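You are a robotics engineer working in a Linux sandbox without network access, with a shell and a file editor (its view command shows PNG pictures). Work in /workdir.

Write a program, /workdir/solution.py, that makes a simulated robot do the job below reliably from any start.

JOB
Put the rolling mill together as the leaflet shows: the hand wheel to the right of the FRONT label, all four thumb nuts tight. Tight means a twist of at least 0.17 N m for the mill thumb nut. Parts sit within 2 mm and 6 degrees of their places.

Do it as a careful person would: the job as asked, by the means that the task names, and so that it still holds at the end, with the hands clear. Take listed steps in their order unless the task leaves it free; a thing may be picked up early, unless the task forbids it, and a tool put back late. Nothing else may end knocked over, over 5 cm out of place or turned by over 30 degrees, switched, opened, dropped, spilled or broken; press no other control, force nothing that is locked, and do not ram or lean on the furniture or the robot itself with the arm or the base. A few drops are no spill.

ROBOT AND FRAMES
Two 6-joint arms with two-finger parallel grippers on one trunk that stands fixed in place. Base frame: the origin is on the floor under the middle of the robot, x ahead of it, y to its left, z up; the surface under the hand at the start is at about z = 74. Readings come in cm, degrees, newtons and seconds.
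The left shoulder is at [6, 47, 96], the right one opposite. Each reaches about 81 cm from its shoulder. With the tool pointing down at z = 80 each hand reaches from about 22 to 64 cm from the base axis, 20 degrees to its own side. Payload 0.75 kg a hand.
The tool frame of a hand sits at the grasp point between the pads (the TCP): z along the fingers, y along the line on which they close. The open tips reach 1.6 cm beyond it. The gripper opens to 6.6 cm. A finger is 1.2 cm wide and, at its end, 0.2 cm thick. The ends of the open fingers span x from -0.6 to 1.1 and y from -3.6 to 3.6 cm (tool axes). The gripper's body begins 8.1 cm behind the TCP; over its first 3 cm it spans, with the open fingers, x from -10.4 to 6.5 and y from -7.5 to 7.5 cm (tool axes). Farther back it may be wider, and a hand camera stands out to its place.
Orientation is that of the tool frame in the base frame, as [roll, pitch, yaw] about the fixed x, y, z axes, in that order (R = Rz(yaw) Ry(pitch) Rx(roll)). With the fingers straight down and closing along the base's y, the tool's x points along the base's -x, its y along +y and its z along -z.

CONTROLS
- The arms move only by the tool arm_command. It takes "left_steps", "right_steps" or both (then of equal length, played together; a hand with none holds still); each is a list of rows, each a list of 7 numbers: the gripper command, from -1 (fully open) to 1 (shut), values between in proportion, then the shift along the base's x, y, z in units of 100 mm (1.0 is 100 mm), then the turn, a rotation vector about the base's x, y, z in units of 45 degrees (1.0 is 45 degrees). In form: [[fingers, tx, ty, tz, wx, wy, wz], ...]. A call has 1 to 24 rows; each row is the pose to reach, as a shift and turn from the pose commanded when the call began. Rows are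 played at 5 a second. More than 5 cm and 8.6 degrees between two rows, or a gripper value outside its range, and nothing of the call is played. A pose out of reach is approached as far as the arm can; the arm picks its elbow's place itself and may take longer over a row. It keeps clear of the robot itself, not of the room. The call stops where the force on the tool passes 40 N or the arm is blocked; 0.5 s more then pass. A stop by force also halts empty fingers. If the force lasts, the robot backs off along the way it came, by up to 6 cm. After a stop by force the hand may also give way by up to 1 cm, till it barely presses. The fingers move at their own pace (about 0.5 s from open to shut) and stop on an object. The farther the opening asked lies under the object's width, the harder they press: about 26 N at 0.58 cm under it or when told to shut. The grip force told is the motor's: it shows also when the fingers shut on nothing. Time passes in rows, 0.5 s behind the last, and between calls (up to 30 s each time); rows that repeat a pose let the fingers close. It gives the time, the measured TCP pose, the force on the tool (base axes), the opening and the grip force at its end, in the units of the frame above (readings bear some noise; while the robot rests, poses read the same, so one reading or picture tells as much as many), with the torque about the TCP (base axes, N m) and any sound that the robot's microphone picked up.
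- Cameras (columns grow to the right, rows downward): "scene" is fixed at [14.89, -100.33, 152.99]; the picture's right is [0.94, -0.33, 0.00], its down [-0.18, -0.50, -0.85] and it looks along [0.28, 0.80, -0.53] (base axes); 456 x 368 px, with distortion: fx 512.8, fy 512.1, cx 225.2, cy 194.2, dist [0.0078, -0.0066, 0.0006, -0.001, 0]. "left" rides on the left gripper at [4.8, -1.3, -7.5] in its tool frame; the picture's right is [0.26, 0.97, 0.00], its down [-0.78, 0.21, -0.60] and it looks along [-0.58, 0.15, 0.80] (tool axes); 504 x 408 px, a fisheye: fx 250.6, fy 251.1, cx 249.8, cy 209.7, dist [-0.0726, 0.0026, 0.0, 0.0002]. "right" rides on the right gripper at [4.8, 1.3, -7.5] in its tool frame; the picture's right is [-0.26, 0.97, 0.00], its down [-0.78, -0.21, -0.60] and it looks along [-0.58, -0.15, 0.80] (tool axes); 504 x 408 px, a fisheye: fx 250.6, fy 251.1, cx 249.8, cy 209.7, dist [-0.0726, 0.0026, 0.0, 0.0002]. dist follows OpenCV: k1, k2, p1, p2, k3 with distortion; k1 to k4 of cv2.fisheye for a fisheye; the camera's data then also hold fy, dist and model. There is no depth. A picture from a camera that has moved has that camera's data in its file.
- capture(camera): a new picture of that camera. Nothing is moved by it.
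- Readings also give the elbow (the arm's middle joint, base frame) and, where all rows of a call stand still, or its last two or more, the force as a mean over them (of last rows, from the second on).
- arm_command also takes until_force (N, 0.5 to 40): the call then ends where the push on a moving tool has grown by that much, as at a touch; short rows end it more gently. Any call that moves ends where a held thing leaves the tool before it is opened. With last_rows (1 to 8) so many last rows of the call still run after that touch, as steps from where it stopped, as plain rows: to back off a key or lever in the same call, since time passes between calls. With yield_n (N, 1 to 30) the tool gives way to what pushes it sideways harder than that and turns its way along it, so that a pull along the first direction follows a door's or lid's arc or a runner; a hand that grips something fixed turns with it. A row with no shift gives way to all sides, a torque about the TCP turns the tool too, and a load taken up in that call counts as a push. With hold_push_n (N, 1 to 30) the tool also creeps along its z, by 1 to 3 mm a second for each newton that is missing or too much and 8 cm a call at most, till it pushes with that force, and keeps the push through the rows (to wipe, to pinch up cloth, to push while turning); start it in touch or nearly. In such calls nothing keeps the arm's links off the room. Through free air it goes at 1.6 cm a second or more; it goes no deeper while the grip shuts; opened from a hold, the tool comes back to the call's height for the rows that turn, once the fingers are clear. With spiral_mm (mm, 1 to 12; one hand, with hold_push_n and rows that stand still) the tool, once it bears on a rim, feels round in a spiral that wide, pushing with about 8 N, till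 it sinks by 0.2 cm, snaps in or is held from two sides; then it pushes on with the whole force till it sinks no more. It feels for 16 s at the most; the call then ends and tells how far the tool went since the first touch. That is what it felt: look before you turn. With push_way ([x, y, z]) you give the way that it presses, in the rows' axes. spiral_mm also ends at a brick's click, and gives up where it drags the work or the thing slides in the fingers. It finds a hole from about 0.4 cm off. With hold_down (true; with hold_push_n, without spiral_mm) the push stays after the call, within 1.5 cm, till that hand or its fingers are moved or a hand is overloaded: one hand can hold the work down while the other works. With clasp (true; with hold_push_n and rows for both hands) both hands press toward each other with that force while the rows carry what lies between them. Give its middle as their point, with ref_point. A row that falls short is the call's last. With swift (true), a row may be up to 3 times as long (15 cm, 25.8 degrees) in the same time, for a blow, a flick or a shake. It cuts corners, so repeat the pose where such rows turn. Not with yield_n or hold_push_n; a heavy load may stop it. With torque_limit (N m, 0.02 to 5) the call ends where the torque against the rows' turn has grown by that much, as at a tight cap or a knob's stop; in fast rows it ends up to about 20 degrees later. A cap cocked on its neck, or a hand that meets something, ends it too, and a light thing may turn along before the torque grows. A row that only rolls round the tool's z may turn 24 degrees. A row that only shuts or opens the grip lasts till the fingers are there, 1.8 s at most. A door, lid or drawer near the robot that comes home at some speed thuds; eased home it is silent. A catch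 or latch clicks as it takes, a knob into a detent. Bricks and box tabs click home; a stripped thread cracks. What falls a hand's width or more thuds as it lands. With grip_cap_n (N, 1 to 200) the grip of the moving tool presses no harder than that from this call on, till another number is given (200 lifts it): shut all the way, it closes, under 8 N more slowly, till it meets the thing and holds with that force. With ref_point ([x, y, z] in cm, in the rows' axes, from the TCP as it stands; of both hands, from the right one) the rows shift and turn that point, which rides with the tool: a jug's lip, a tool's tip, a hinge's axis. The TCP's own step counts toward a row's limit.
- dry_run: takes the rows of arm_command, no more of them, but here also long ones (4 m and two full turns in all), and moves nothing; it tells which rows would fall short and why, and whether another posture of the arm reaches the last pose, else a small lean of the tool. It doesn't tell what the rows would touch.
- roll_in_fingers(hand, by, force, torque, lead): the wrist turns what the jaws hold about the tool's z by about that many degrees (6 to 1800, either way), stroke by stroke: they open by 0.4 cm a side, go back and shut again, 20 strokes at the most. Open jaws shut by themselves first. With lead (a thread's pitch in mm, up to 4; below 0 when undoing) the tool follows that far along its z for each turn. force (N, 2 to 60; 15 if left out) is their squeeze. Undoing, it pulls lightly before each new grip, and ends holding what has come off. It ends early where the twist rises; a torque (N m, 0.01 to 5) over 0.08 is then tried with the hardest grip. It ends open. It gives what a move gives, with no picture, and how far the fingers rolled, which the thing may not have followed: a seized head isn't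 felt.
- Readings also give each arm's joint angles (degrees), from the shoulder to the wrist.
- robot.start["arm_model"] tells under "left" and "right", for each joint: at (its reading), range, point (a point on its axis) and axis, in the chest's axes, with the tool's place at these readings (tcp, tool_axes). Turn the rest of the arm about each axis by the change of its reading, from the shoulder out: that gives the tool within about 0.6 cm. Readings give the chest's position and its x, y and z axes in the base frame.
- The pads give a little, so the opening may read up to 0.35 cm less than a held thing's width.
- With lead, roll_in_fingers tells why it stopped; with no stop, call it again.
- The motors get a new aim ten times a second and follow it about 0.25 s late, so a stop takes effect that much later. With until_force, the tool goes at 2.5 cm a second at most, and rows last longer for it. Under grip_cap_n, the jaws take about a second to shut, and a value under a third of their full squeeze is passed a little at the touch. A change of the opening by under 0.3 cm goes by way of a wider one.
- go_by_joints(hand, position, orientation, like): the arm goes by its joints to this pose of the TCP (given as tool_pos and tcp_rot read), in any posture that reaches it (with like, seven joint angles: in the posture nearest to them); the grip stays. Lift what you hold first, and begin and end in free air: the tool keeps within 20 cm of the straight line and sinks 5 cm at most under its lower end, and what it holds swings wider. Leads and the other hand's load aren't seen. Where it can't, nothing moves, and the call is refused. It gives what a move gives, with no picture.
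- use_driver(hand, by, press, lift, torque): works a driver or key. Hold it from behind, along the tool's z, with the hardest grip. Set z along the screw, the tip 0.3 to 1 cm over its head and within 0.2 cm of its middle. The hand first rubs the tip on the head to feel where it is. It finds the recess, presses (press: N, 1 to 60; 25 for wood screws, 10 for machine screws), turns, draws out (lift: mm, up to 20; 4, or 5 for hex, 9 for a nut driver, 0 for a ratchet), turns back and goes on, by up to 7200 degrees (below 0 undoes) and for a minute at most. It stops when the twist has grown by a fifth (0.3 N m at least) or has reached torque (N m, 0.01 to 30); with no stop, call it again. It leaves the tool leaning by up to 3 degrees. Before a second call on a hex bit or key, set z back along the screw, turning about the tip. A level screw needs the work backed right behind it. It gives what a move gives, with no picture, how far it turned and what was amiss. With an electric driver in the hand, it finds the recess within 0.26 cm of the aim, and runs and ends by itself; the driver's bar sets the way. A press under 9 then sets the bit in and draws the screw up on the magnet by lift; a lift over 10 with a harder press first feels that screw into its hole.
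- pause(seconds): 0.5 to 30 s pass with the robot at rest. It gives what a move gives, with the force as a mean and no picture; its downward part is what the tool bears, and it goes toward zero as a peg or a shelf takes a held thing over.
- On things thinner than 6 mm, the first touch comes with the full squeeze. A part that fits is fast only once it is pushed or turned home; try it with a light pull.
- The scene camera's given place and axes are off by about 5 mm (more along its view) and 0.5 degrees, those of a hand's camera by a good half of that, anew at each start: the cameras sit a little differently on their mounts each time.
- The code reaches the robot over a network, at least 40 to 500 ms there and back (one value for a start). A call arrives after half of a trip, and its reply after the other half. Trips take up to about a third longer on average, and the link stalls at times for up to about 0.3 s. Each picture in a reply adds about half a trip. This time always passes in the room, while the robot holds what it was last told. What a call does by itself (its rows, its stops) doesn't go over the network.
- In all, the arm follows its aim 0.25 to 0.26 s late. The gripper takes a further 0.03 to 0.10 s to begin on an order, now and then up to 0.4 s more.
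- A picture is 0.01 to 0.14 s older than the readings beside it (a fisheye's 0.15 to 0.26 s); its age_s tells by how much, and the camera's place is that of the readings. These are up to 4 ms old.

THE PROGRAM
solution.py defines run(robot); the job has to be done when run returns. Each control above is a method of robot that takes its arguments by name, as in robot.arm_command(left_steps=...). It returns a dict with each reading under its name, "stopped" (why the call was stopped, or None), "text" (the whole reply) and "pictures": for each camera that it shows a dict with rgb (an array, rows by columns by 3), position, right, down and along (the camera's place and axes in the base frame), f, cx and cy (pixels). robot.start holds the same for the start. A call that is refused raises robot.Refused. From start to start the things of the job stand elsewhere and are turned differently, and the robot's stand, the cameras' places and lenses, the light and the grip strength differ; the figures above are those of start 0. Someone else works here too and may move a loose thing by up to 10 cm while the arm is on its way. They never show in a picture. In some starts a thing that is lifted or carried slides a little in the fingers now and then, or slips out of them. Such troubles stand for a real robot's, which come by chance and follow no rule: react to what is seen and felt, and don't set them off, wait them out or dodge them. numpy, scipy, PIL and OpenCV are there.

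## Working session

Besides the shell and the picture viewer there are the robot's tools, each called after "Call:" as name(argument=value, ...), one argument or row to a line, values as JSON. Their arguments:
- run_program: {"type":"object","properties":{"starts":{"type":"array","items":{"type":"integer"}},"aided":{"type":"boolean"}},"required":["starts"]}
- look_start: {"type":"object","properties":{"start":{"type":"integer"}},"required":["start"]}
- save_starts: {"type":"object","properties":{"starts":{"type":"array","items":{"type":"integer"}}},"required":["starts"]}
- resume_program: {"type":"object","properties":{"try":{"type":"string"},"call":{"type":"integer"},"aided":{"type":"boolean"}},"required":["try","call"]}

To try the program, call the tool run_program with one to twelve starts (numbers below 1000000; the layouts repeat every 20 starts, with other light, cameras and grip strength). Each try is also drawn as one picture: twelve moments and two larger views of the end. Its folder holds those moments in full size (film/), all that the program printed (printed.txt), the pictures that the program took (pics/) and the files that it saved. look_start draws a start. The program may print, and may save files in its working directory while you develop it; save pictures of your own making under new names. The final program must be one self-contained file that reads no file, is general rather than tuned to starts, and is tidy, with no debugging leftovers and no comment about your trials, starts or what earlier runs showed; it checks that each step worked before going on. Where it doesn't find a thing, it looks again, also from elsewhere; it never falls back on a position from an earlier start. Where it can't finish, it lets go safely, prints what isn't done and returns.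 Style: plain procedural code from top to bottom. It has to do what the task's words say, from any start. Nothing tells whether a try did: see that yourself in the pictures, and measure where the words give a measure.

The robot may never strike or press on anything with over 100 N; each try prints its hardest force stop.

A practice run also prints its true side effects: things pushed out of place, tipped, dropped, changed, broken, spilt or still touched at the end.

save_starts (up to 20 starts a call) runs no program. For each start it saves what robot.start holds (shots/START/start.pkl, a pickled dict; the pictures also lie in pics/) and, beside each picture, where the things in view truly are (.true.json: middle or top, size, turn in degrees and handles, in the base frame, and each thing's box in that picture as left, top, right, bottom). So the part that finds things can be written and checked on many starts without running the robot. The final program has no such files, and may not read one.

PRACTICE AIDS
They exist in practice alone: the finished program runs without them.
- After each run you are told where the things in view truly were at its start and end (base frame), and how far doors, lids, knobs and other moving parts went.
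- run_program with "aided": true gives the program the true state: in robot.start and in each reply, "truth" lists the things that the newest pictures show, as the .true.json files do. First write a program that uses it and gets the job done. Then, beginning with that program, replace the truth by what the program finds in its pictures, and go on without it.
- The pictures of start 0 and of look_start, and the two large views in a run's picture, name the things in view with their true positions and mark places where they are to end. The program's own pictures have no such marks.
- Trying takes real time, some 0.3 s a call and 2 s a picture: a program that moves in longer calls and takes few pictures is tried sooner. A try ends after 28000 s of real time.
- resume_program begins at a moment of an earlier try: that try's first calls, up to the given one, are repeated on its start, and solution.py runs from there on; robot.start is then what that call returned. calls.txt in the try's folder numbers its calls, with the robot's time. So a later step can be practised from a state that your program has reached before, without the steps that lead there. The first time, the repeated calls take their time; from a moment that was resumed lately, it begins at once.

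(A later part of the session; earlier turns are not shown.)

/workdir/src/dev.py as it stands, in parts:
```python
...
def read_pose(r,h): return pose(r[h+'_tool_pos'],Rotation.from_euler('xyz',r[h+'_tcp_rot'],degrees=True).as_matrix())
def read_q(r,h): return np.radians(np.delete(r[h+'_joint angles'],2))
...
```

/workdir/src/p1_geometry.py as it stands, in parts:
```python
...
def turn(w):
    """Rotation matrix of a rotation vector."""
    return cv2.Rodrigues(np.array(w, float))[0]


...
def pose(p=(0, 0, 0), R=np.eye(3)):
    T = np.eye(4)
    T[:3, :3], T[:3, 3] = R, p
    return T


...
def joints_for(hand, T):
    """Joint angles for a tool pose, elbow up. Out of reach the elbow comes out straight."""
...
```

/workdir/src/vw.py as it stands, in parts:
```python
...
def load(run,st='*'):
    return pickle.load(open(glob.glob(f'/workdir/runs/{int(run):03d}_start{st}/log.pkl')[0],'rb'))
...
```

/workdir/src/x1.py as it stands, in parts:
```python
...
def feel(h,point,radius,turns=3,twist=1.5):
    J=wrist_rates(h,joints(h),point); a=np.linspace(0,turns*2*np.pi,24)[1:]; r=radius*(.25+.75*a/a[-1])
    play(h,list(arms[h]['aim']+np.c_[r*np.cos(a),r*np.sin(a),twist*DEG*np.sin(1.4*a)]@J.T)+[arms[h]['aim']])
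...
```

```bash
cd /workdir/src
cat > t7.py <<'E'
from dev import *
def track(L,h):
    C=None
    for i,e in enumerate(L):
        if e['kind']!='move': continue
        k=e['k']
        if e['name']=='go_by_joints' and k['hand']==h: C=pose(k['position'],Rotation.from_euler('xyz',k['orientation'],True).as_matrix()); n=0
        elif h+'_steps' in k:
            r=np.array(k[h+'_steps'][-1]); C=pose(C[:3,3]+r[1:4]*10,turn(r[4:]*45*DEG)@C[:3,:3]); n=len(k[h+'_steps'])
        else: continue
        yield i,n,joints_for(h,C)/DEG,joints_for(h,read_pose(e['r'],h))/DEG,e['r']
if __name__=='__main__':
    T=list(track(load(13,19),'left'))
    for (_,_,c0,q0,_),(i,n,c,q,r) in zip(T,T[1:]):
        if 47<=i<=59 or 78<=i<=90: print(i,n,'dc',(c-c0)[:5],'dq',(q-q0)[:5],'lag',(q-c)[:5],(read_q(r,'left')/DEG-q)[1:3].round(1))
E
python t7.py | tr -s ' '
```

```text
47 2 dc [ 0.7 -1.25 2.68 -0.8 -2.52] dq [ 0.01 0.04 2.94 -0.59 -2.59] lag [-0.4 2.3 -0.18 0.04 0.3 ] [-0. 0.1]
48 1 dc [ 0.2 -0.24 -0.89 -0.06 -0.16] dq [ 0.11 -0.06 0.07 -0.04 -0.23] lag [-0.48 2.48 0.78 0.06 0.23] [ 0. -0.]
49 1 dc [ 0.09 -0.18 -0.16 -0.02 0.07] dq [ 0.14 -0.15 -0.15 -0.01 -0.05] lag [-0.43 2.52 0.79 0.07 0.11] [-0. 0.1]
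50 1 dc [ 0. 0. 0. -0.15 0.1 ] dq [ 0.03 -0.07 0.08 -0.06 -0.09] lag [-0.4 2.45 0.87 0.15 -0.07] [ 0.1 -0. ]
51 1 dc [ 0. 0. 0. -0.16 0.12] dq [ 0.02 -0. -0.06 -0.02 0.2 ] lag [-0.38 2.45 0.81 0.29 0.01] [0.1 0. ]
52 1 dc [ 0. 0. 0. -0.18 0. ] dq [-0.03 -0.04 -0.05 -0.45 0.17] lag [-0.41 2.41 0.76 0.02 0.17] [ 0. -0.]
53 1 dc [ 0. 0. 0. 0.5 -0.09] dq [ 0.05 -0.09 0.15 0.35 -0.42] lag [-0.36 2.31 0.9 -0.12 -0.15] [ 0.1 -0.2]
54 1 dc [ 0. 0. 0. -0.29 0.19] dq [ 0.01 0.06 -0.52 -0.12 0.77] lag [-0.35 2.38 0.38 0.05 0.43] [0. 0.]
55 2 dc [-0.5 1.27 1.2 0.45 -0.51] dq [ 0.02 -0.09 1.46 0.25 -1.18] lag [ 0.16 1.02 0.64 -0.16 -0.24] [ 0.1 -0.1]
56 2 dc [-0.15 0.2 -1.86 0.04 0.67] dq [-0.04 0.15 -1.84 0.16 1.23] lag [ 0.28 0.97 0.66 -0.04 0.33] [0.1 0. ]
57 2 dc [-0.11 0.05 1.58 -0.28 -0.56] dq [-0.03 0.04 1.15 -0.11 -0.99] lag [ 0.36 0.95 0.23 0.13 -0.1 ] [0. 0.1]
58 1 dc [-0.08 0. -1.17 0. 0.43] dq [-0.16 -0.07 -0.1 -0.07 0.56] lag [0.28 0.88 1.31 0.06 0.03] [ 0.1 -0.1]
59 1 dc [ 0. 0. 0. 0.36 -0.42] dq [-0.09 0.07 -0.24 0.24 -0.34] lag [ 0.19 0.95 1.06 -0.06 0.11] [0.1 0. ]
78 2 dc [ 0.99 0.32 2.45 -1.51 -2.72] dq [ 0.38 0.39 2.16 -1.24 -2.56] lag [-0.4 0.38 0.77 0.28 -0.17] [0. 0.]
79 1 dc [ 0. -0. -0. 0.31 -0.14] dq [ 0.02 0.29 -0.05 0.01 0.12] lag [-0.38 0.67 0.72 -0.03 0.1 ] [-0.1 0.1]
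80 2 dc [ 0.11 -1.59 0.25 -0.28 -0.51] dq [ 0.06 -0.07 0.16 -0.08 -0.89] lag [-0.43 2.19 0.63 0.18 -0.28] [ 0. -0.1]
81 1 dc [ 0.03 -0.22 0.09 -0.04 0.38] dq [ 0.26 -0.19 0.03 -0.33 0.77] lag [-0.2 2.23 0.56 -0.1 0.11] [0. 0.1]
82 1 dc [ 0. -0. -0. -0.27 -0.33] dq [ 0.05 -0.12 0.18 -0.1 -0.35] lag [-0.16 2.1 0.74 0.07 0.09] [ 0.1 -0.1]
83 1 dc [ 0. 0. 0. -0.29 -0.14] dq [ 0.01 0.01 -0.05 0. 0.05] lag [-0.15 2.11 0.69 0.37 0.27] [ 0. -0.]
84 1 dc [ 0. 0. 0. -0.31 -0.13] dq [-0.02 0.04 -0.11 -0.52 -0.3 ] lag [-0.17 2.15 0.57 0.16 0.1 ] [-0. 0.1]
85 1 dc [ 0. -0. -0. 0.42 0.3 ] dq [ 0.01 -0.04 0.05 0.14 0.01] lag [-0.16 2.11 0.63 -0.11 -0.19] [0. 0.]
86 1 dc [0. 0. 0. 0.1 0.24] dq [ 0. -0.16 0.1 0.08 0. ] lag [-0.16 1.94 0.73 -0.13 -0.43] [ 0.1 -0.1]
87 2 dc [-0.73 1.55 -0.75 0.67 0.21] dq [-0.3 0.11 -0.09 0.58 0.43] lag [ 0.27 0.5 1.39 -0.22 -0.21] [-0. 0.1]
88 1 dc [ 0. 0. 0. 0.15 -0.18] dq [-0. 0.15 -0.13 0.45 -0.09] lag [ 0.27 0.65 1.26 0.08 -0.12] [0. 0.1]
89 1 dc [ 0. -0. 0. -0.45 0. ] dq [-0.01 0.11 -0.26 -0.45 0.21] lag [0.26 0.77 1. 0.09 0.09] [0. 0.]
90 1 dc [-0. 0. -0. 0.33 0.06] dq [-0.03 0.09 -0.2 0.06 0.19] lag [ 0.23 0.85 0.8 -0.19 0.22] [0. 0.1]
```

```bash
cd /workdir && ls -la src runs | head -80 && wc -l src/*.py
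```

```text
runs:
total 96
drwxr-xr-x 24 agent agent 4096 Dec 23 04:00 .
drwxr-xr-x  9 agent agent 4096 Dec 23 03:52 ..
drwxr-xr-x  3 agent agent 4096 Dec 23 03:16 002_start1
drwxr-xr-x  4 agent agent 4096 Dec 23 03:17 003_start0
drwxr-xr-x  4 agent agent 4096 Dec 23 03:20 004_start19
drwxr-xr-x  4 agent agent 4096 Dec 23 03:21 005_start19
drwxr-xr-x  4 agent agent 4096 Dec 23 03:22 006_start19
drwxr-xr-x  4 agent agent 4096 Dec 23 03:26 007_start114
drwxr-xr-x  4 agent agent 4096 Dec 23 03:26 007_start25
drwxr-xr-x  4 agent agent 4096 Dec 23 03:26 007_start39
drwxr-xr-x  4 agent agent 4096 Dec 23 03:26 007_start47
drwxr-xr-x  4 agent agent 4096 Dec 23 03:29 008_start19
drwxr-xr-x  4 agent agent 4096 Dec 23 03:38 009_start19
drwxr-xr-x  4 agent agent 4096 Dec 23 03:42 010_start19
drwxr-xr-x  4 agent agent 4096 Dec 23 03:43 010_start24
drwxr-xr-x  4 agent agent 4096 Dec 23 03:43 010_start31
drwxr-xr-x  4 agent agent 4096 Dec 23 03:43 010_start38
drwxr-xr-x  4 agent agent 4096 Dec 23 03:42 010_start39
drwxr-xr-x  4 agent agent 4096 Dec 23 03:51 011_start22
drwxr-xr-x  4 agent agent 4096 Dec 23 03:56 012_start19
drwxr-xr-x  4 agent agent 4096 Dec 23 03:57 012_start39
drwxr-xr-x  4 agent agent 4096 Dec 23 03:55 012_start59
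drwxr-xr-x  4 agent agent 4096 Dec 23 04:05 013_start19
drwxr-xr-x  4 agent agent 4096 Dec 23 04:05 013_start39

src:
total 79232
drwxr-xr-x 3 agent agent     4096 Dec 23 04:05 .
drwxr-xr-x 9 agent agent     4096 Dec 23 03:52 ..
drwxr-xr-x 2 agent agent     4096 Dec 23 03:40 __pycache__
-rw-r--r-- 1 agent agent     1025 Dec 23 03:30 cam.py
-rw-r--r-- 1 agent agent     2566 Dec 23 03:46 dev.py
-rw-r--r-- 1 agent agent     2029 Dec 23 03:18 ex.py
-rw-r--r-- 1 agent agent     8101 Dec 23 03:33 eyes.pkl
-rw-r--r-- 1 agent agent     3713 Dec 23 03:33 fcal.py
-rw-r--r-- 1 agent agent     2039 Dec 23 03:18 kin.py
-rw-r--r-- 1 agent agent     1740 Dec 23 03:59 live.py
-rw-r--r-- 1 agent agent   688098 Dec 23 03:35 m2.pkl
-rw-r--r-- 1 agent agent 80285607 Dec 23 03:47 m3.pkl
-rw-r--r-- 1 agent agent       67 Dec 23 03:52 order.txt
-rw-r--r-- 1 agent agent     4396 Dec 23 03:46 p1_geometry.py
-rw-r--r-- 1 agent agent     3780 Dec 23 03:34 p2_shapes.py
-rw-r--r-- 1 agent agent     5383 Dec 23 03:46 p2b_dev.py
-rw-r--r-- 1 agent agent     5235 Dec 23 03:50 p2c_parts.py
-rw-r--r-- 1 agent agent     8498 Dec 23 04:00 p3_fit.py
-rw-r--r-- 1 agent agent     1283 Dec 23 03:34 p3a_dev.py
-rw-r--r-- 1 agent agent     2803 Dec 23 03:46 p4_eye.py
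-rw-r--r-- 1 agent agent     5759 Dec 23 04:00 p5_motion.py
-rw-r--r-- 1 agent agent      434 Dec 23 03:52 show.py
-rw-r--r-- 1 agent agent      932 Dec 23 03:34 t1.py
-rw-r--r-- 1 agent agent      594 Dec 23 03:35 t2.py
-rw-r--r-- 1 agent agent     1613 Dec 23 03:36 t3.py
-rw-r--r-- 1 agent agent     1228 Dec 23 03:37 t4.py
-rw-r--r-- 1 agent agent     1523 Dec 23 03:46 t5.py
-rw-r--r-- 1 agent agent      671 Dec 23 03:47 t6.py
-rw-r--r-- 1 agent agent      775 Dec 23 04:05 t7.py
-rw-r--r-- 1 agent agent     1701 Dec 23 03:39 truth.py
-rw-r--r-- 1 agent agent     1526 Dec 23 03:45 vw.py
-rw-r--r-- 1 agent agent     6405 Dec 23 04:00 x1.py
   25 src/cam.py
   41 src/dev.py
   44 src/ex.py
   67 src/fcal.py
   52 src/kin.py
   28 src/live.py
  137 src/p1_geometry.py
   85 src/p2_shapes.py
   60 src/p2b_dev.py
  100 src/p2c_parts.py
  153 src/p3_fit.py
   21 src/p3a_dev.py
   49 src/p4_eye.py
  153 src/p5_motion.py
    7 src/show.py
   17 src/t1.py
   10 src/t2.py
   27 src/t3.py
   24 src/t4.py
   24 src/t5.py
    8 src/t6.py
   15 src/t7.py
   25 src/truth.py
   22 src/vw.py
   90 src/x1.py
 1284 total
```

```bash
cd /workdir && cat src/p1_geometry.py src/p2_shapes.py src/p2c_parts.py
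```

```text
"""Assembles the rolling mill. Lengths are in cm, angles in radians unless named otherwise.

A pose is a 4 x 4 matrix. The mill's own frame has its origin under the middle of the base plate,
x from the FRONT label to the back and y along the rollers, away from the hand wheel.
"""
import cv2
import numpy as np
from scipy.optimize import least_squares, minimize
from scipy.spatial import ConvexHull
from scipy.spatial.transform import Rotation

# ---------------------------------------------------------------- geometry and kinematics

DEG = np.pi / 180
X, Y, Z = np.eye(3)
SIDE = {'left': -1.0, 'right': 1.0}
OTHER = {'left': 'right', 'right': 'left'}
SHOULDER = {'left': np.array([6.0, 47.0, 96.0]), 'right': np.array([6.0, -47.0, 96.0])}
UPPER_ARM, FOREARM, HAND, CRANK = 30.58, 29.98, 19.98, 11.31 * DEG
JOINT_LOW = np.array([-170, -100, 24, -150, -100, -172]) * DEG
JOINT_HIGH = np.array([170, 68, 170, 150, 123, 172]) * DEG


def unit(v):
    return v / (np.linalg.norm(v, axis=-1, keepdims=True) + 1e-12)


def length(v):
    return np.linalg.norm(v, axis=-1)


def turn(w):
    """Rotation matrix of a rotation vector."""
    return cv2.Rodrigues(np.array(w, float))[0]


def turn_of(R):
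    return Rotation.from_matrix(R).as_rotvec()


def turn_onto(a, b):
    """Shortest rotation that takes direction a to direction b."""
    axis = np.cross(a, b)
    return turn(unit(axis) * np.arctan2(length(axis), np.dot(a, b)))


def pose(p=(0, 0, 0), R=np.eye(3)):
    T = np.eye(4)
    T[:3, :3], T[:3, 3] = R, p
    return T


def spun(w):
    return pose(R=turn(w))


def inv(T):
    return pose(-T[:3, :3].T @ T[:3, 3], T[:3, :3].T)


def apply(T, points):
    return np.asarray(points, float) @ T[:3, :3].T + T[:3, 3]


def step_of(T):
    return np.r_[T[:3, 3], turn_of(T[:3, :3])]


def stepped(T, step):
    return T @ pose(step[:3], turn(step[3:]))


def heading(v):
    return np.arctan2(v[1], v[0])


def tilt_of(T):
    return np.arccos(np.clip(T[2, 2], -1, 1))


def links(hand, q):
    """Elbow, wrist, the six joint axes and the tool pose at the joint angles q."""
    side, R, axes = SIDE[hand], np.eye(3), []
    for axis, angle in zip((side * Z, Y, Y, side * Z, Y, side * Z), q):
        axes.append(R @ axis)
        R = R @ turn(axis * angle)
        if len(axes) == 2:
            elbow = SHOULDER[hand] + UPPER_ARM * R @ turn(Y * CRANK)[:, 2]
    wrist = elbow + FOREARM * side * axes[3]
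    return elbow, wrist, np.array(axes), pose(wrist + HAND * R[:, 2], R)


def forward(hand, q):
    return links(hand, q)[3]


def joints_for(hand, T):
    """Joint angles for a tool pose, elbow up. Out of reach the elbow comes out straight."""
    w = T[:3, 3] - HAND * T[:3, 2] - SHOULDER[hand]
    c = np.clip((w @ w - UPPER_ARM ** 2 - FOREARM ** 2) / (2 * UPPER_ARM * FOREARM), -1, 1)
    bend = np.arccos(c)
    rise = np.arctan2(np.hypot(w[0], w[1]), w[2]) - np.arctan2(FOREARM * np.sin(bend), UPPER_ARM + FOREARM * c)
    M = (turn(Z * heading(w)) @ turn(Y * (rise + bend))).T @ T[:3, :3]
    side = SIDE[hand]
    return np.array([side * heading(w), rise - CRANK, bend + CRANK, side * heading(M[:, 2]),
                     np.arccos(np.clip(M[2, 2], -1, 1)), side * np.arctan2(M[2, 1], -M[2, 0])])


def project(lens, points):
    """Pixels of points given in a camera's axes."""
    x, y, z = points[..., 0], points[..., 1], points[..., 2]
    k = lens['dist']
    if lens['model'] == 'fisheye':
        r = np.hypot(x, y) + 1e-9
        a = np.arctan2(r, z)
        s = a * (1 + a * a * (k[0] + a * a * (k[1] + a * a * (k[2] + a * a * k[3])))) / r
    else:
        z = np.maximum(z, 1.0)
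        rr = np.minimum((x * x + y * y) / (z * z), 1.5)
        s = (1 + rr * (k[0] + rr * k[1])) / z
    return np.stack([lens['f'] * s * x + lens['cx'], lens['fy'] * s * y + lens['cy']], -1)


def rays(lens, pixels):
    """Unit directions, in a camera's axes, through pixels."""
    pixels = np.asarray(pixels, float)
    x, y = (pixels[..., 0] - lens['cx']) / lens['f'], (pixels[..., 1] - lens['cy']) / lens['fy']
    k = lens['dist']
    a = d = np.hypot(x, y) + 1e-9
    for _ in range(10):
        aa = np.minimum(a * a, 2.5)
        a = d / (1 + aa * (k[0] + aa * (k[1] + (aa * (k[2] + aa * k[3]) if lens['model'] == 'fisheye' else 0))))
    if lens['model'] != 'fisheye':
        a = np.arctan(a)
    return np.stack([np.sin(a) * x / d, np.sin(a) * y / d, np.cos(a)], -1)


# ---------------------------------------------------------------- shapes of the parts
# A shape is a table of edge samples and a list of convex solids, each given by its corners.
# Columns of a sample: core point, tangent, the two face normals, rounding radius, paint.

GREEN, BLUE, BRONZE, BRASS, RED, IRON, STEEL, ANY = range(8)


def samples(points, tangents, first, second, rounding, paint):
    points, tangents, first, second = np.broadcast_arrays(points, tangents, first, second)
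    inset = (first + second) / (1 + np.sum(first * second, -1, keepdims=True))
    return np.c_[points - rounding * inset, tangents, first, second, np.tile([rounding, paint], (len(points), 1))]


def edge(a, b, first, second, rounding, paint, spacing=0.22):
    a, b = np.array(a, float), np.array(b, float)
    count = max(1, round(length(b - a) / spacing - 0.513))
    along = (np.arange(count)[:, None] + 0.75) / (count + 0.5)
    return samples(a + along * (b - a), unit(b - a), first, second, rounding, paint)


def ring(x, y, z, radius, facing, rounding, paint, bore=False):
    """Rim of a round end face that looks up (facing 1) or down (-1), or of a bore in it."""
    a = np.linspace(0, 2 * np.pi, max(12, round(26.1 * radius)), endpoint=False)
    out = np.c_[np.cos(a), np.sin(a), 0 * a]
    return samples(radius * out + [x, y, z], np.cross(Z, out), facing * Z, -out if bore else out, rounding, paint)


def barrel(x, y, low, high, radius, paint):
    """The two outlines of an upright cylinder."""
    return np.vstack([edge((x, y, a), (x, y, b), 0 * Z, 0 * Z, radius, paint) for a, b in ((low, high), (high, low))])


def outline(corners, z, facing, rounding, paint, spacing=0.22):
    """Rim of a level face along corners that run counterclockwise."""
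    corners = np.c_[corners, np.full(len(corners), z)]
    return np.vstack([edge(a, b, facing * Z, unit(np.cross(b - a, Z)), rounding, paint, spacing)
                      for a, b in zip(corners, corners[1:])])


def uprights(corners, low, high, rounding, paint, spacing=0.22):
    """The upright edges at the convex corners of a counterclockwise polygon."""
    corners = np.c_[corners, np.zeros(len(corners))]
    out = unit(np.cross(np.roll(corners, -1, 0) - corners, Z))
    return np.vstack([edge(c + low * Z, c + high * Z, m, n, rounding, paint, spacing)
                      for c, m, n in zip(corners, np.roll(out, 1, 0), out) if np.cross(m, n)[2] > 0.1])


def plate(corners, low, high, rounding, paint, spacing=0.22):
    closed = np.vstack([corners, corners[:1]])
    return np.vstack([outline(closed, high, 1, rounding, paint, spacing),
                      outline(closed, low, -1, rounding, paint, spacing),
                      uprights(corners, low, high, rounding, paint, spacing)])


def moved(T, table):
    R = T[:3, :3].T
    return np.c_[apply(T, table[:, :3]), table[:, 3:6] @ R, table[:, 6:9] @ R, table[:, 9:12] @ R, table[:, 12:]]


def oblong(xs, ys):
    return np.array([(min(xs), min(ys)), (max(xs), min(ys)), (max(xs), max(ys)), (min(xs), max(ys))])


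def letter_h(x, y, notch_x, notch_y):
    half = np.array([(x, -y), (x, -notch_y), (notch_x, -notch_y), (notch_x, notch_y), (x, notch_y), (x, y)])
    return np.vstack([half, -half])


def box(xs, ys, zs):
    return np.array([(x, y, z) for x in xs for y in ys for z in zs], float)


def drum(x, y, low, high, radius):
    return np.array([(x + radius * np.cos(a), y + radius * np.sin(a), z)
                     for a in np.linspace(0, 2 * np.pi, 6 if radius < 0.5 else 12, endpoint=False) for z in (low, high)])


def faces_of(corners):
    return np.unique(ConvexHull(corners).equations.round(4), axis=0)


def shape(edges, solids):
    return {'edges': np.vstack(edges), 'solids': solids, 'faces': [faces_of(s) for s in solids]}




CORNERS = ((1, -1), (1, 1), (-1, -1), (-1, 1))
STUDS = [(4.3 * i, 4.2 * j) for i, j in CORNERS]
POST_TOP, STUD_TOP, PIN_TOP = 10.5, 12.7, 13.2


def frame_shape():
    edges = [plate(oblong((-6.25, 6.25), (-7.5, 7.5)), 0, 1.2, 0.25, GREEN, 0.6)]
    solids = [box((-6.25, 6.25), (-7.5, 7.5), (0, 1.2))]
    for (i, j), stud in zip(CORNERS, STUDS):
        xs, ys = (1.4 * i, 5.3 * i), (3.3 * j, 5.1 * j)
        post = oblong(xs, ys)
        rising = uprights(post, 1.2, POST_TOP, 0.08, GREEN, 0.5)
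        edges += [outline(np.vstack([post, post[:1]]), POST_TOP, 1, 0.08, GREEN, 0.3),
                  rising[(abs(rising[:, 0]) > 3) | (rising[:, 2] > 3.7)],
                  edge((-1.4, ys[i > 0], 3.3), (1.4, ys[i > 0], 3.3), Z, i * j * Y, 0.08, GREEN, 0.4),
                  barrel(*stud, POST_TOP, STUD_TOP, 0.28, STEEL), ring(*stud, STUD_TOP, 0.28, 1, 0.08, STEEL)]
        solids += [box(xs, ys, (0, POST_TOP)), drum(*stud, POST_TOP, STUD_TOP, 0.28)]
    return shape(edges, solids + [box((-1.4, 1.4), (3.3 * j, 5.1 * j), (0, 3.3)) for j in (-1, 1)])


def block_shape(paint, height, grooves):
    """A bearing block, grooved in its top (1), its bottom (-1) or both."""
    top, plan, groove = height / 2, letter_h(1.7, 1.26, 1.325, 0.97), 0.75
    edges = [uprights(plan, -top, top, 0.01, paint)]
    for facing in (1, -1):
        if facing in grooves:
            land = np.vstack([(groove, -1.26), plan[:6], (groove, 1.26), (groove, -1.26)])
            a = np.linspace(0.2, np.pi - 0.2, 9)
            out = np.c_[np.cos(a), 0 * a, -facing * np.sin(a)]
            for s in (1, -1):
                edges += [outline(s * land, facing * top, facing, 0.01, paint),
                          samples(groove * out + [0, 1.26 * s, facing * top], np.cross(Y, out), s * Y, -out, 0.01, paint)]
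        else:
            edges.append(outline(np.vstack([plan, plan[:1]]), facing * top, facing, 0.01, paint))
    solids = [box((-groove, groove), (-1.26, 1.26), [f * (top - groove * (f in grooves)) for f in (-1, 1)])]
    solids += [box((s * groove, s * 1.325), (-1.26, 1.26), (-top, top)) for s in (1, -1)]
    return shape(edges, solids + [box((1.325 * i, 1.7 * i), (0.97 * j, 1.26 * j), (-top, top)) for i, j in CORNERS])


def rod(T, low, high, radius, rounding, paint):
    """Edges and solid of a cylinder along the z axis of T."""
    edges = [barrel(0, 0, low, high, radius, paint), ring(0, 0, high, radius, 1, rounding, paint),
             ring(0, 0, low, radius, -1, rounding, paint)]
    return moved(T, np.vstack(edges)), apply(T, drum(0, 0, low, high, radius))


def roller_shape(with_wheel):
    steps = [(-6.8 if with_wheel else -5.8, 5.8, 0.7, 0.1, STEEL), (-2.88, 2.88, 1.5, 0.15, STEEL)]
    steps += [(-7.56, -6.48, 2.8, 0.1, RED)] * with_wheel
    return shape(*zip(*[rod(spun(-90 * DEG * X), *step) for step in steps]))


def cog(teeth, low):
    """Edges and solids of a toothed disc."""
    root, tip = 0.15 * teeth - 0.3, 0.15 * teeth + 0.25
    tooth = [(root, -0.32, 0), (tip, -0.09, 0), (tip, 0.09, 0), (root, 0.32, 0)]
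    rim = np.vstack([apply(spun(Z * 2 * np.pi * k / teeth), tooth)[:, :2] for k in range(teeth)])
    bars = [np.array([(*s * p, z) for p in rim[k:k + 4] for s in (1, -1) for z in (low, low + 0.8)])
            for k in range(0, 2 * teeth, 4)]
    return [plate(rim, low, low + 0.8, 0.02, IRON, 0.3)], [drum(0, 0, low, low + 0.8, root)] + bars


def gear_shape():
    edges, solids = cog(16, -1.0)
    edges += [ring(0, 0, 1.0, 1.0, 1, 0.04, ANY), barrel(0, 0, -0.2, 1.0, 1.0, ANY), ring(0, 0, -0.2, 1.0, 1, 0, ANY),
              ring(0, 0, 1.0, 0.41, 1, 0, ANY, bore=True)]
    return shape(edges, solids + [drum(0, 0, -0.2, 1.0, 1.0)])


def handle_shape():
    edges, solids = cog(12, -2.4)
    bar_edges, bar = rod(pose(1.56 * Z, turn(90 * DEG * Y)), -3.4, 3.4, 0.535, 0.2, RED)
    edges += [ring(0, 0, 2.4, 0.8, 1, 0.2, IRON), barrel(0, 0, -1.6, 2.4, 0.8, IRON), bar_edges]
    return shape(edges, solids + [drum(0, 0, -1.6, 2.4, 0.8), bar])


def yoke_shape():
    edges = [plate(letter_h(5.4, 5.4, 1.49, 3.02), -1.35, -0.65, 0.01, GREEN, 0.4)]
    edges += [ring(*stud, -0.65, 0.355, 1, 0, ANY, bore=True) for stud in STUDS]
    solids = [box((-1.49, 1.49), (-5.4, 5.4), (-1.35, -0.65))]
    solids += [box((-5.4, 5.4), (3.02 * j, 5.4 * j), (-1.35, -0.65)) for j in (1, -1)]
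    for y in (-4.2, 0, 4.2):
        edges += [ring(0, y, -0.44, 0.89, 1, 0.02, STEEL), barrel(0, y, -0.44, 1.28, 0.34, STEEL),
                  ring(0, y, 1.28, 0.34, 1, 0.12, STEEL)]
        solids += [drum(0, y, -0.65, -0.44, 0.89), drum(0, y, -0.44, 1.28, 0.34)]
    return shape(edges, solids)


def nut_shape():
    head_edges, head = rod(pose(), -0.2, 0.7, 1.18, 0.08, BRASS)
    edges = [head_edges, ring(0, 0, 0.7, 0.297, 1, 0, ANY, bore=True), ring(0, 0, -0.7, 0.75, -1, 0.03, BRASS)]
    return shape(edges, [head, drum(0, 0, -0.7, -0.2, 0.75)])


SHAPES = {'frame': frame_shape(), 'bronze': block_shape(BRONZE, 1.6, (1,)), 'wheel': roller_shape(True),
          'double': block_shape(BRASS, 3.1, (1, -1)), 'roller': roller_shape(False),
          'cap': block_shape(BLUE, 2.4, (-1,)), 'yoke': yoke_shape(), 'nut': nut_shape(), 'gear': gear_shape(),
          'handle': handle_shape()}
```

```bash
cd /workdir && cat src/p3a_dev.py src/p3_fit.py src/p4_eye.py
```

```text
OPPONENT = np.float32([[0.3, 0.5, 0.2], [0.9, -0.9, 0], [0.4, 0.4, -0.8]])
def paint_map(view, paint):
    if paint not in view['paints']:
        r,g,b=np.log(view['soft']+8).transpose(2,0,1)
        sg=lambda x:1/(1+np.exp(-np.clip(x,-20,20)))
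        if paint==GREEN: m=sg((g-r+0.02)/.04)
        elif paint==BLUE: m=sg((b-r+0.1)/.06)
        elif paint==BRASS: m=np.maximum(sg((g-b-.65)/.08)*sg((.6-r+g)/.05),sg((g-5.45)/.03))
        elif paint in (BRONZE,RED): m=sg((r-g-.5)/.05)
        elif paint==IRON: m=sg((.3-abs(r-b))/.05)
        view['paints'][paint]=m.astype(np.float32)
    return view['paints'][paint]
def make_view(picture, eye, gap):
    rgb=picture['rgb'].astype(np.float32)
    soft=cv2.GaussianBlur(rgb,(0,0),0.7)
    o=cv2.transform(soft,OPPONENT)
    lens={k:picture[k] for k in ('f','fy','cx','cy','dist','model')}
    H,W=rgb.shape[:2]; u,v=np.meshgrid(np.arange(W),np.arange(H))
    clear=(u>2)&(v>2)&(u<W-3)&(v<H-3)&(np.hypot(u-lens['cx'],v-lens['cy'])<246)&(rays(lens,np.dstack([u,v]))@eye[2,:3]>0.08)
    return dict(rgb=picture['rgb'],soft=soft,lens=lens,gx=cv2.Sobel(o,-1,1,0,scale=1/8),gy=cv2.Sobel(o,-1,0,1,scale=1/8),floor=1.5+.015*o[...,0],clear=clear,paints={},
        fingers=faces_in(inv(eye),[faces_of(s) for s in finger_solids(gap,0.08)]))
# ---------------------------------------------------------------- fitting shapes to pictures

def finger_solids(gap, margin=0.0):
    """The two fingers as convex solids in the tool frame."""
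    blade = [(0.87, 0, 1.5), (-0.12, 0, 1.5), (0.87, 0.21, 1.5), (-0.12, 0.21, 1.5), (-2.72, 0.73, -5.7),
             (-2.72, 2.65, -5.7), (1.95, 0.55, -3.9), (1.95, 2.55, -3.9), (-2.05, 2.55, -3.9), (2.0, 0.73, -5.7),
             (2.0, 2.65, -5.7)]
    heel = [(x, y, z) for x, z in ((1.8, -3.8), (2.65, -4.6), (2.8, -5.2), (2.6, -5.8), (2.0, -8.1), (-2.2, -8.1))
            for y in (0.15 - 0.1 * z, 2.67)]
    parts = [p + margin * np.sign(p - p.mean(0)) * [1, 0.5, 1] for p in (np.array(blade), np.array(heel))]
    return [(p + [0, gap / 2, 0]) * [1, s, 1] for p in parts for s in (1, -1)]


def faces_in(T, faces):
    return [f @ inv(T) for f in faces]


def hidden(points, faces):
    """Which points (camera axes) have one of the convex solids between them and the camera."""
    planes = np.vstack(faces).astype(np.float32)
    first = np.cumsum([0] + [len(f) for f in faces[:-1]])
    rate = planes[:, :3] @ points.T.astype(np.float32)
    cross = -planes[:, 3:] / np.where(rate == 0, 1e-9, rate)
    enter = np.maximum.reduceat(np.where(rate < 0, cross, 0), first)
    leave = np.minimum.reduceat(np.where(rate >= 0, cross, 1), first)
    return (np.minimum(leave, 1) - np.maximum(enter, 0) > 0.002).any(0)


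def cross_rows(a, b):
    return a[:, [1, 2, 0]] * b[:, [2, 0, 1]] - a[:, [2, 0, 1]] * b[:, [1, 2, 0]]


def visible_edges(view, form, T, screens):
    """Edge samples of a shape at T (camera axes) that the view shows, with their pixels and outward normals."""
    e = form['edges']
    sight = unit(e[:, :3] - inv(T)[:3, 3])
    first, second = np.sum(e[:, 6:9] * sight, 1), np.sum(e[:, 9:12] * sight, 1)
    between = unit(e[:, 6:9] + e[:, 9:12])
    across = cross_rows(e[:, 3:6], sight)
    keep = (np.minimum(first, second) <= 0) & (length(across) > 0.2)
    across = unit(across) * np.where(np.sum(across * between, 1) < 0, -1, 1)[:, None]
    crease = np.maximum(first, second) < -0.05
    out = np.where(crease[:, None], between, across)
    points = e[:, :3] + e[:, 12:13] * out
    seen = apply(T, points)
    pixels = project(view['lens'], seen)
    column, row = np.clip(pixels.round().astype(int), 0, np.array(view['clear'].shape[::-1]) - 1).T
    keep = np.flatnonzero(keep & view['clear'][row, column])
    own = faces_in(T, form['faces'])
    keep = keep[~hidden(apply(T, points[keep] + (0.03 + 0.5 * np.minimum(e[keep, 12:13], 0.1)) * out[keep]), own + screens)]
    along = project(view['lens'], seen[keep] + 0.01 * e[keep, 3:6] @ T[:3, :3].T) - pixels[keep]
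    normals = unit(along[:, ::-1] * [1, -1])
    beside = seen[keep] + 0.012 * length(seen[keep])[:, None] * across[keep] @ T[:3, :3].T
    normals *= np.sign(np.sum(normals * (project(view['lens'], beside) - pixels[keep]), 1, keepdims=True))
    return {'points': points[keep], 'pixels': pixels[keep], 'normals': normals, 'paint': e[keep, 13].astype(int),
            'crease': crease[keep], 'rim': ~crease[keep] & ~hidden(4 * beside, own),
            'weight': np.minimum(1, 10 * length(along)), 'index': keep, 'out': out[keep]}


def read_pixels(image, pixels):
    return cv2.remap(image, pixels.astype(np.float32), None, cv2.INTER_LINEAR, borderMode=cv2.BORDER_REPLICATE)


def edge_candidates(view, edges, reach):
    """For each edge sample: offsets along its normal where the picture has an edge, and how well each suits."""
    offsets = np.arange(-reach - 2, reach + 3.0)
    normals = edges['normals'][:, None]
    line = edges['pixels'][:, None] + offsets[:, None] * normals
    gx, gy = read_pixels(view['gx'], line), read_pixels(view['gy'], line)
    across = length(gx * normals[..., :1] + gy * normals[..., 1:])
    along = length(gy * normals[..., :1] - gx * normals[..., 1:])[:, 2:-2]
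    before, here, after = across[:, 1:-3], across[:, 2:-2], across[:, 3:-1]
    where = offsets[2:-2] + np.clip(0.5 * (after - before) / np.maximum(2 * here - before - after, 1e-6), -0.5, 0.5)
    floor = read_pixels(view['floor'], line[:, 2:-2])
    strength = (here >= before) * (here > after) * here ** 2 / (here ** 2 + floor ** 2 + 2 * along ** 2)
    for paint in np.unique(edges['paint']):
        if paint < STEEL:
            rows = edges['paint'] == paint
            share = read_pixels(paint_map(view, paint), line[rows])
            inside, outside = np.maximum(share[:, :-4], share[:, 1:-3]), share[:, 4:]
            suits = np.where(edges['rim'][rows, None], inside * (1 - 0.8 * outside), np.maximum(inside, outside))
            strength[rows] *= 0.15 + 0.85 * suits
    return where, strength


def edge_rates(lens, T, points, normals):
    """Pixels of the points, and how far a step of the shape in its own axes moves each along its normal."""
    seen = apply(T, points)
    pixels = project(lens, seen)
    shift = np.sum((project(lens, seen[:, None] + 1e-3 * T[:3, :3].T) - pixels[:, None]) * normals[:, None], 2) * 1e3
    return pixels, np.c_[shift, cross_rows(points, shift)]


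def fit(view, form, guess, slack, screens=(), reaches=(6, 3, 2), start=None):
    """Fits a shape's edges to a view. guess is its pose in camera axes, slack the covariance of that guess.

    Returns the pose, the share of its edges that the picture bears out, their number and the covariance."""
    T, prior = guess if start is None else start, np.linalg.inv(slack)
    result = {'pose': T, 'score': 0.0, 'count': 0.0, 'slack': slack}
    for reach in reaches:
        edges = visible_edges(view, form, T, view['fingers'] + list(screens))
        if len(edges['points']) < 8:
            return result
        where, strength = edge_candidates(view, edges, reach + 1)
        for spread in np.array([0.6, 0.45, 0.35]) * reach:
            pixels, J = edge_rates(view['lens'], T, edges['points'], edges['normals'])
            miss = where - np.sum((pixels - edges['pixels']) * edges['normals'], 1)[:, None]
            pull = strength * np.exp(-0.5 * (miss / spread) ** 2)
            weight = edges['weight'] * pull.max(1) / max(spread, 0.7) ** 2
            miss = np.sum(pull ** 2 * miss, 1) / (np.sum(pull ** 2, 1) + 1e-12)
            H = J.T @ (J * weight[:, None]) + prior
            T = stepped(T, np.linalg.solve(H, J.T @ (weight * miss) - prior @ step_of(inv(guess) @ T)))
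        count = edges['weight'].sum()
        result = {'pose': T, 'score': edges['weight'] @ pull.max(1) / (count + 3), 'count': count,
                  'slack': np.linalg.inv(H), 'edges': edges, 'miss': miss + np.sum((pixels - edges['pixels']) * edges['normals'], 1), 'pull': pull.max(1)}
    return result


def edge_maps(view):
    """How much of an edge the picture has at each pixel, for eight directions."""
    if 'maps' not in view:
        slopes = [np.sum((view['gx'] * np.float32(np.cos(a)) + view['gy'] * np.float32(np.sin(a))) ** 2, 2)
                  for a in np.arange(8) * np.pi / 8]
        view['maps'] = np.array([s / (s + 4 * view['floor'] ** 2 + 3 * slopes[k - 4]) for k, s in enumerate(slopes)])
    return view['maps']


def match(view, form, T, radius, screens=()):
    """Slides a shape's outline over the picture by up to radius. Returns the best match and the pose there."""
    edges = visible_edges(view, form, T, view['fingers'] + list(screens))
    if len(edges['points']) < 8:
        return 0.0, T
    reach = int(min(view['lens']['f'] * radius / length(T[:3, 3]), 50)) + 1

    def patch(image, middle):
        return cv2.getRectSubPix(image, (2 * reach + 1,) * 2, middle)

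    total, stride = 0, len(edges['points']) // 150 + 1
    for pixel, normal, paint, rim, weight in zip(*(edges[k][::stride] for k in ('pixels', 'normals', 'paint', 'rim', 'weight'))):
        strength = patch(edge_maps(view)[round(heading(normal) * 8 / np.pi) % 8], pixel)
        if paint < STEEL:
            inside, outside = (patch(paint_map(view, paint), pixel + s * normal) for s in (-1.5, 2))
            strength *= 0.15 + 0.85 * (inside * (1 - 0.8 * outside) if rim else np.maximum(inside, outside))
        total += float(weight * stride) * strength
    _, best, _, where = cv2.minMaxLoc(total)
    sight = rays(view['lens'], project(view['lens'], T[:3, 3]) + where - reach)
    return best / (edges['weight'].sum() + 3), pose(sight * length(T[:3, 3]), T[:3, :3])


def slack_of(shift, angle):
    return np.diag(np.r_[np.broadcast_to(shift, 3), np.broadcast_to(angle, 3) * DEG] ** 2)




def finger_outline(gap):
    """Points on the edges of both fingers that the hand camera sees against the room, and their directions."""
    points, ways = [], []
    for side in (1, -1):
        for a, b, along in (((0.866, 0, 1.478), (-0.114, 0, 1.478), np.linspace(0.25, 0.75, 4)),
                            ((-0.114, 0, 1.478), (-2.725, 0.729, -5.7), np.linspace(0.05, 0.95, 24)),
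                            ((1.9, 2.466, -3.7), (0.866, 0.206, 1.478), np.linspace(0.25, 0.92, 14))):
            way = np.subtract(b, a)
            points.append((a + np.outer(along, way) + gap / 2 * Y) * [1, side, 1])
            ways.append(np.tile(unit(way) * [side, 1, side], (len(along), 1)))
    return np.vstack(points), np.vstack(ways)


def calibrate_eye(hand, shots):
    """The pose of a hand camera in the tool frame, from (picture, gap) pairs that show the fingers."""
    mount = pose((4.8, 1.27 * SIDE[hand], -7.48), turn(Z * (90 + 14.85 * SIDE[hand]) * DEG) @ turn(X * -36.65 * DEG))
    points, ways = np.array([finger_outline(gap) for _, gap in shots]).swapaxes(0, 1)

    def drawn(step):
        T = inv(stepped(mount, step))
        pixels = project(shots[0][0], apply(T, points))
        return pixels, unit(project(shots[0][0], apply(T, points + 0.01 * ways)) - pixels)[..., ::-1] * [-1, 1]

    def profiles(images, step, offsets):
        pixels, normals = drawn(step)
        lines = pixels[:, :, None] + np.array(offsets)[:, None] * normals[:, :, None]
        return np.array([read_pixels(image, line) for image, line in zip(images, lines)])

    step = np.zeros(6)
    for blur in (10, 5, 2):
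        masks = [cv2.GaussianBlur(np.clip((p['rgb'].max(2) - 60.0) / 50, 0, 1), (0, 0), blur) for p, _ in shots]
        step[:3] = minimize(lambda s: np.diff(profiles(masks, np.r_[s, 0, 0, 0], (blur, -blur))).mean(), step[:3],
                            method='Nelder-Mead',
                            options={'initial_simplex': step[:3] + 0.03 * blur * np.eye(4, 3), 'xatol': 0.01}).x
    greys = [cv2.GaussianBlur(p['rgb'].mean(2), (0, 0), 0.7) for p, _ in shots]
    for reach in (8, 5, 3, 2):
        offsets = np.arange(-reach - 1, reach + 1.1, 0.25)
        grey = profiles(greys, step, offsets)
        rise = grey[..., 4:] - grey[..., :-4]
        near = abs(np.arange(rise.shape[2]) - rise.argmax(2)[..., None]) < 6
        weight = np.maximum(rise - 0.6 * rise.max(2, keepdims=True), 0) * near + 1e-9
        pixels, normals = drawn(step)
        found = pixels + (weight @ offsets[2:-2] / weight.sum(2))[..., None] * normals
        sharp = rise.max(2) > 20
        step = least_squares(lambda s: np.r_[np.sum((drawn(s)[0] - found) * normals, 2)[sharp], s[3:] / (0.7 * DEG)],
                             step, loss='cauchy', f_scale=0.6).x
    return stepped(mount, step)
```

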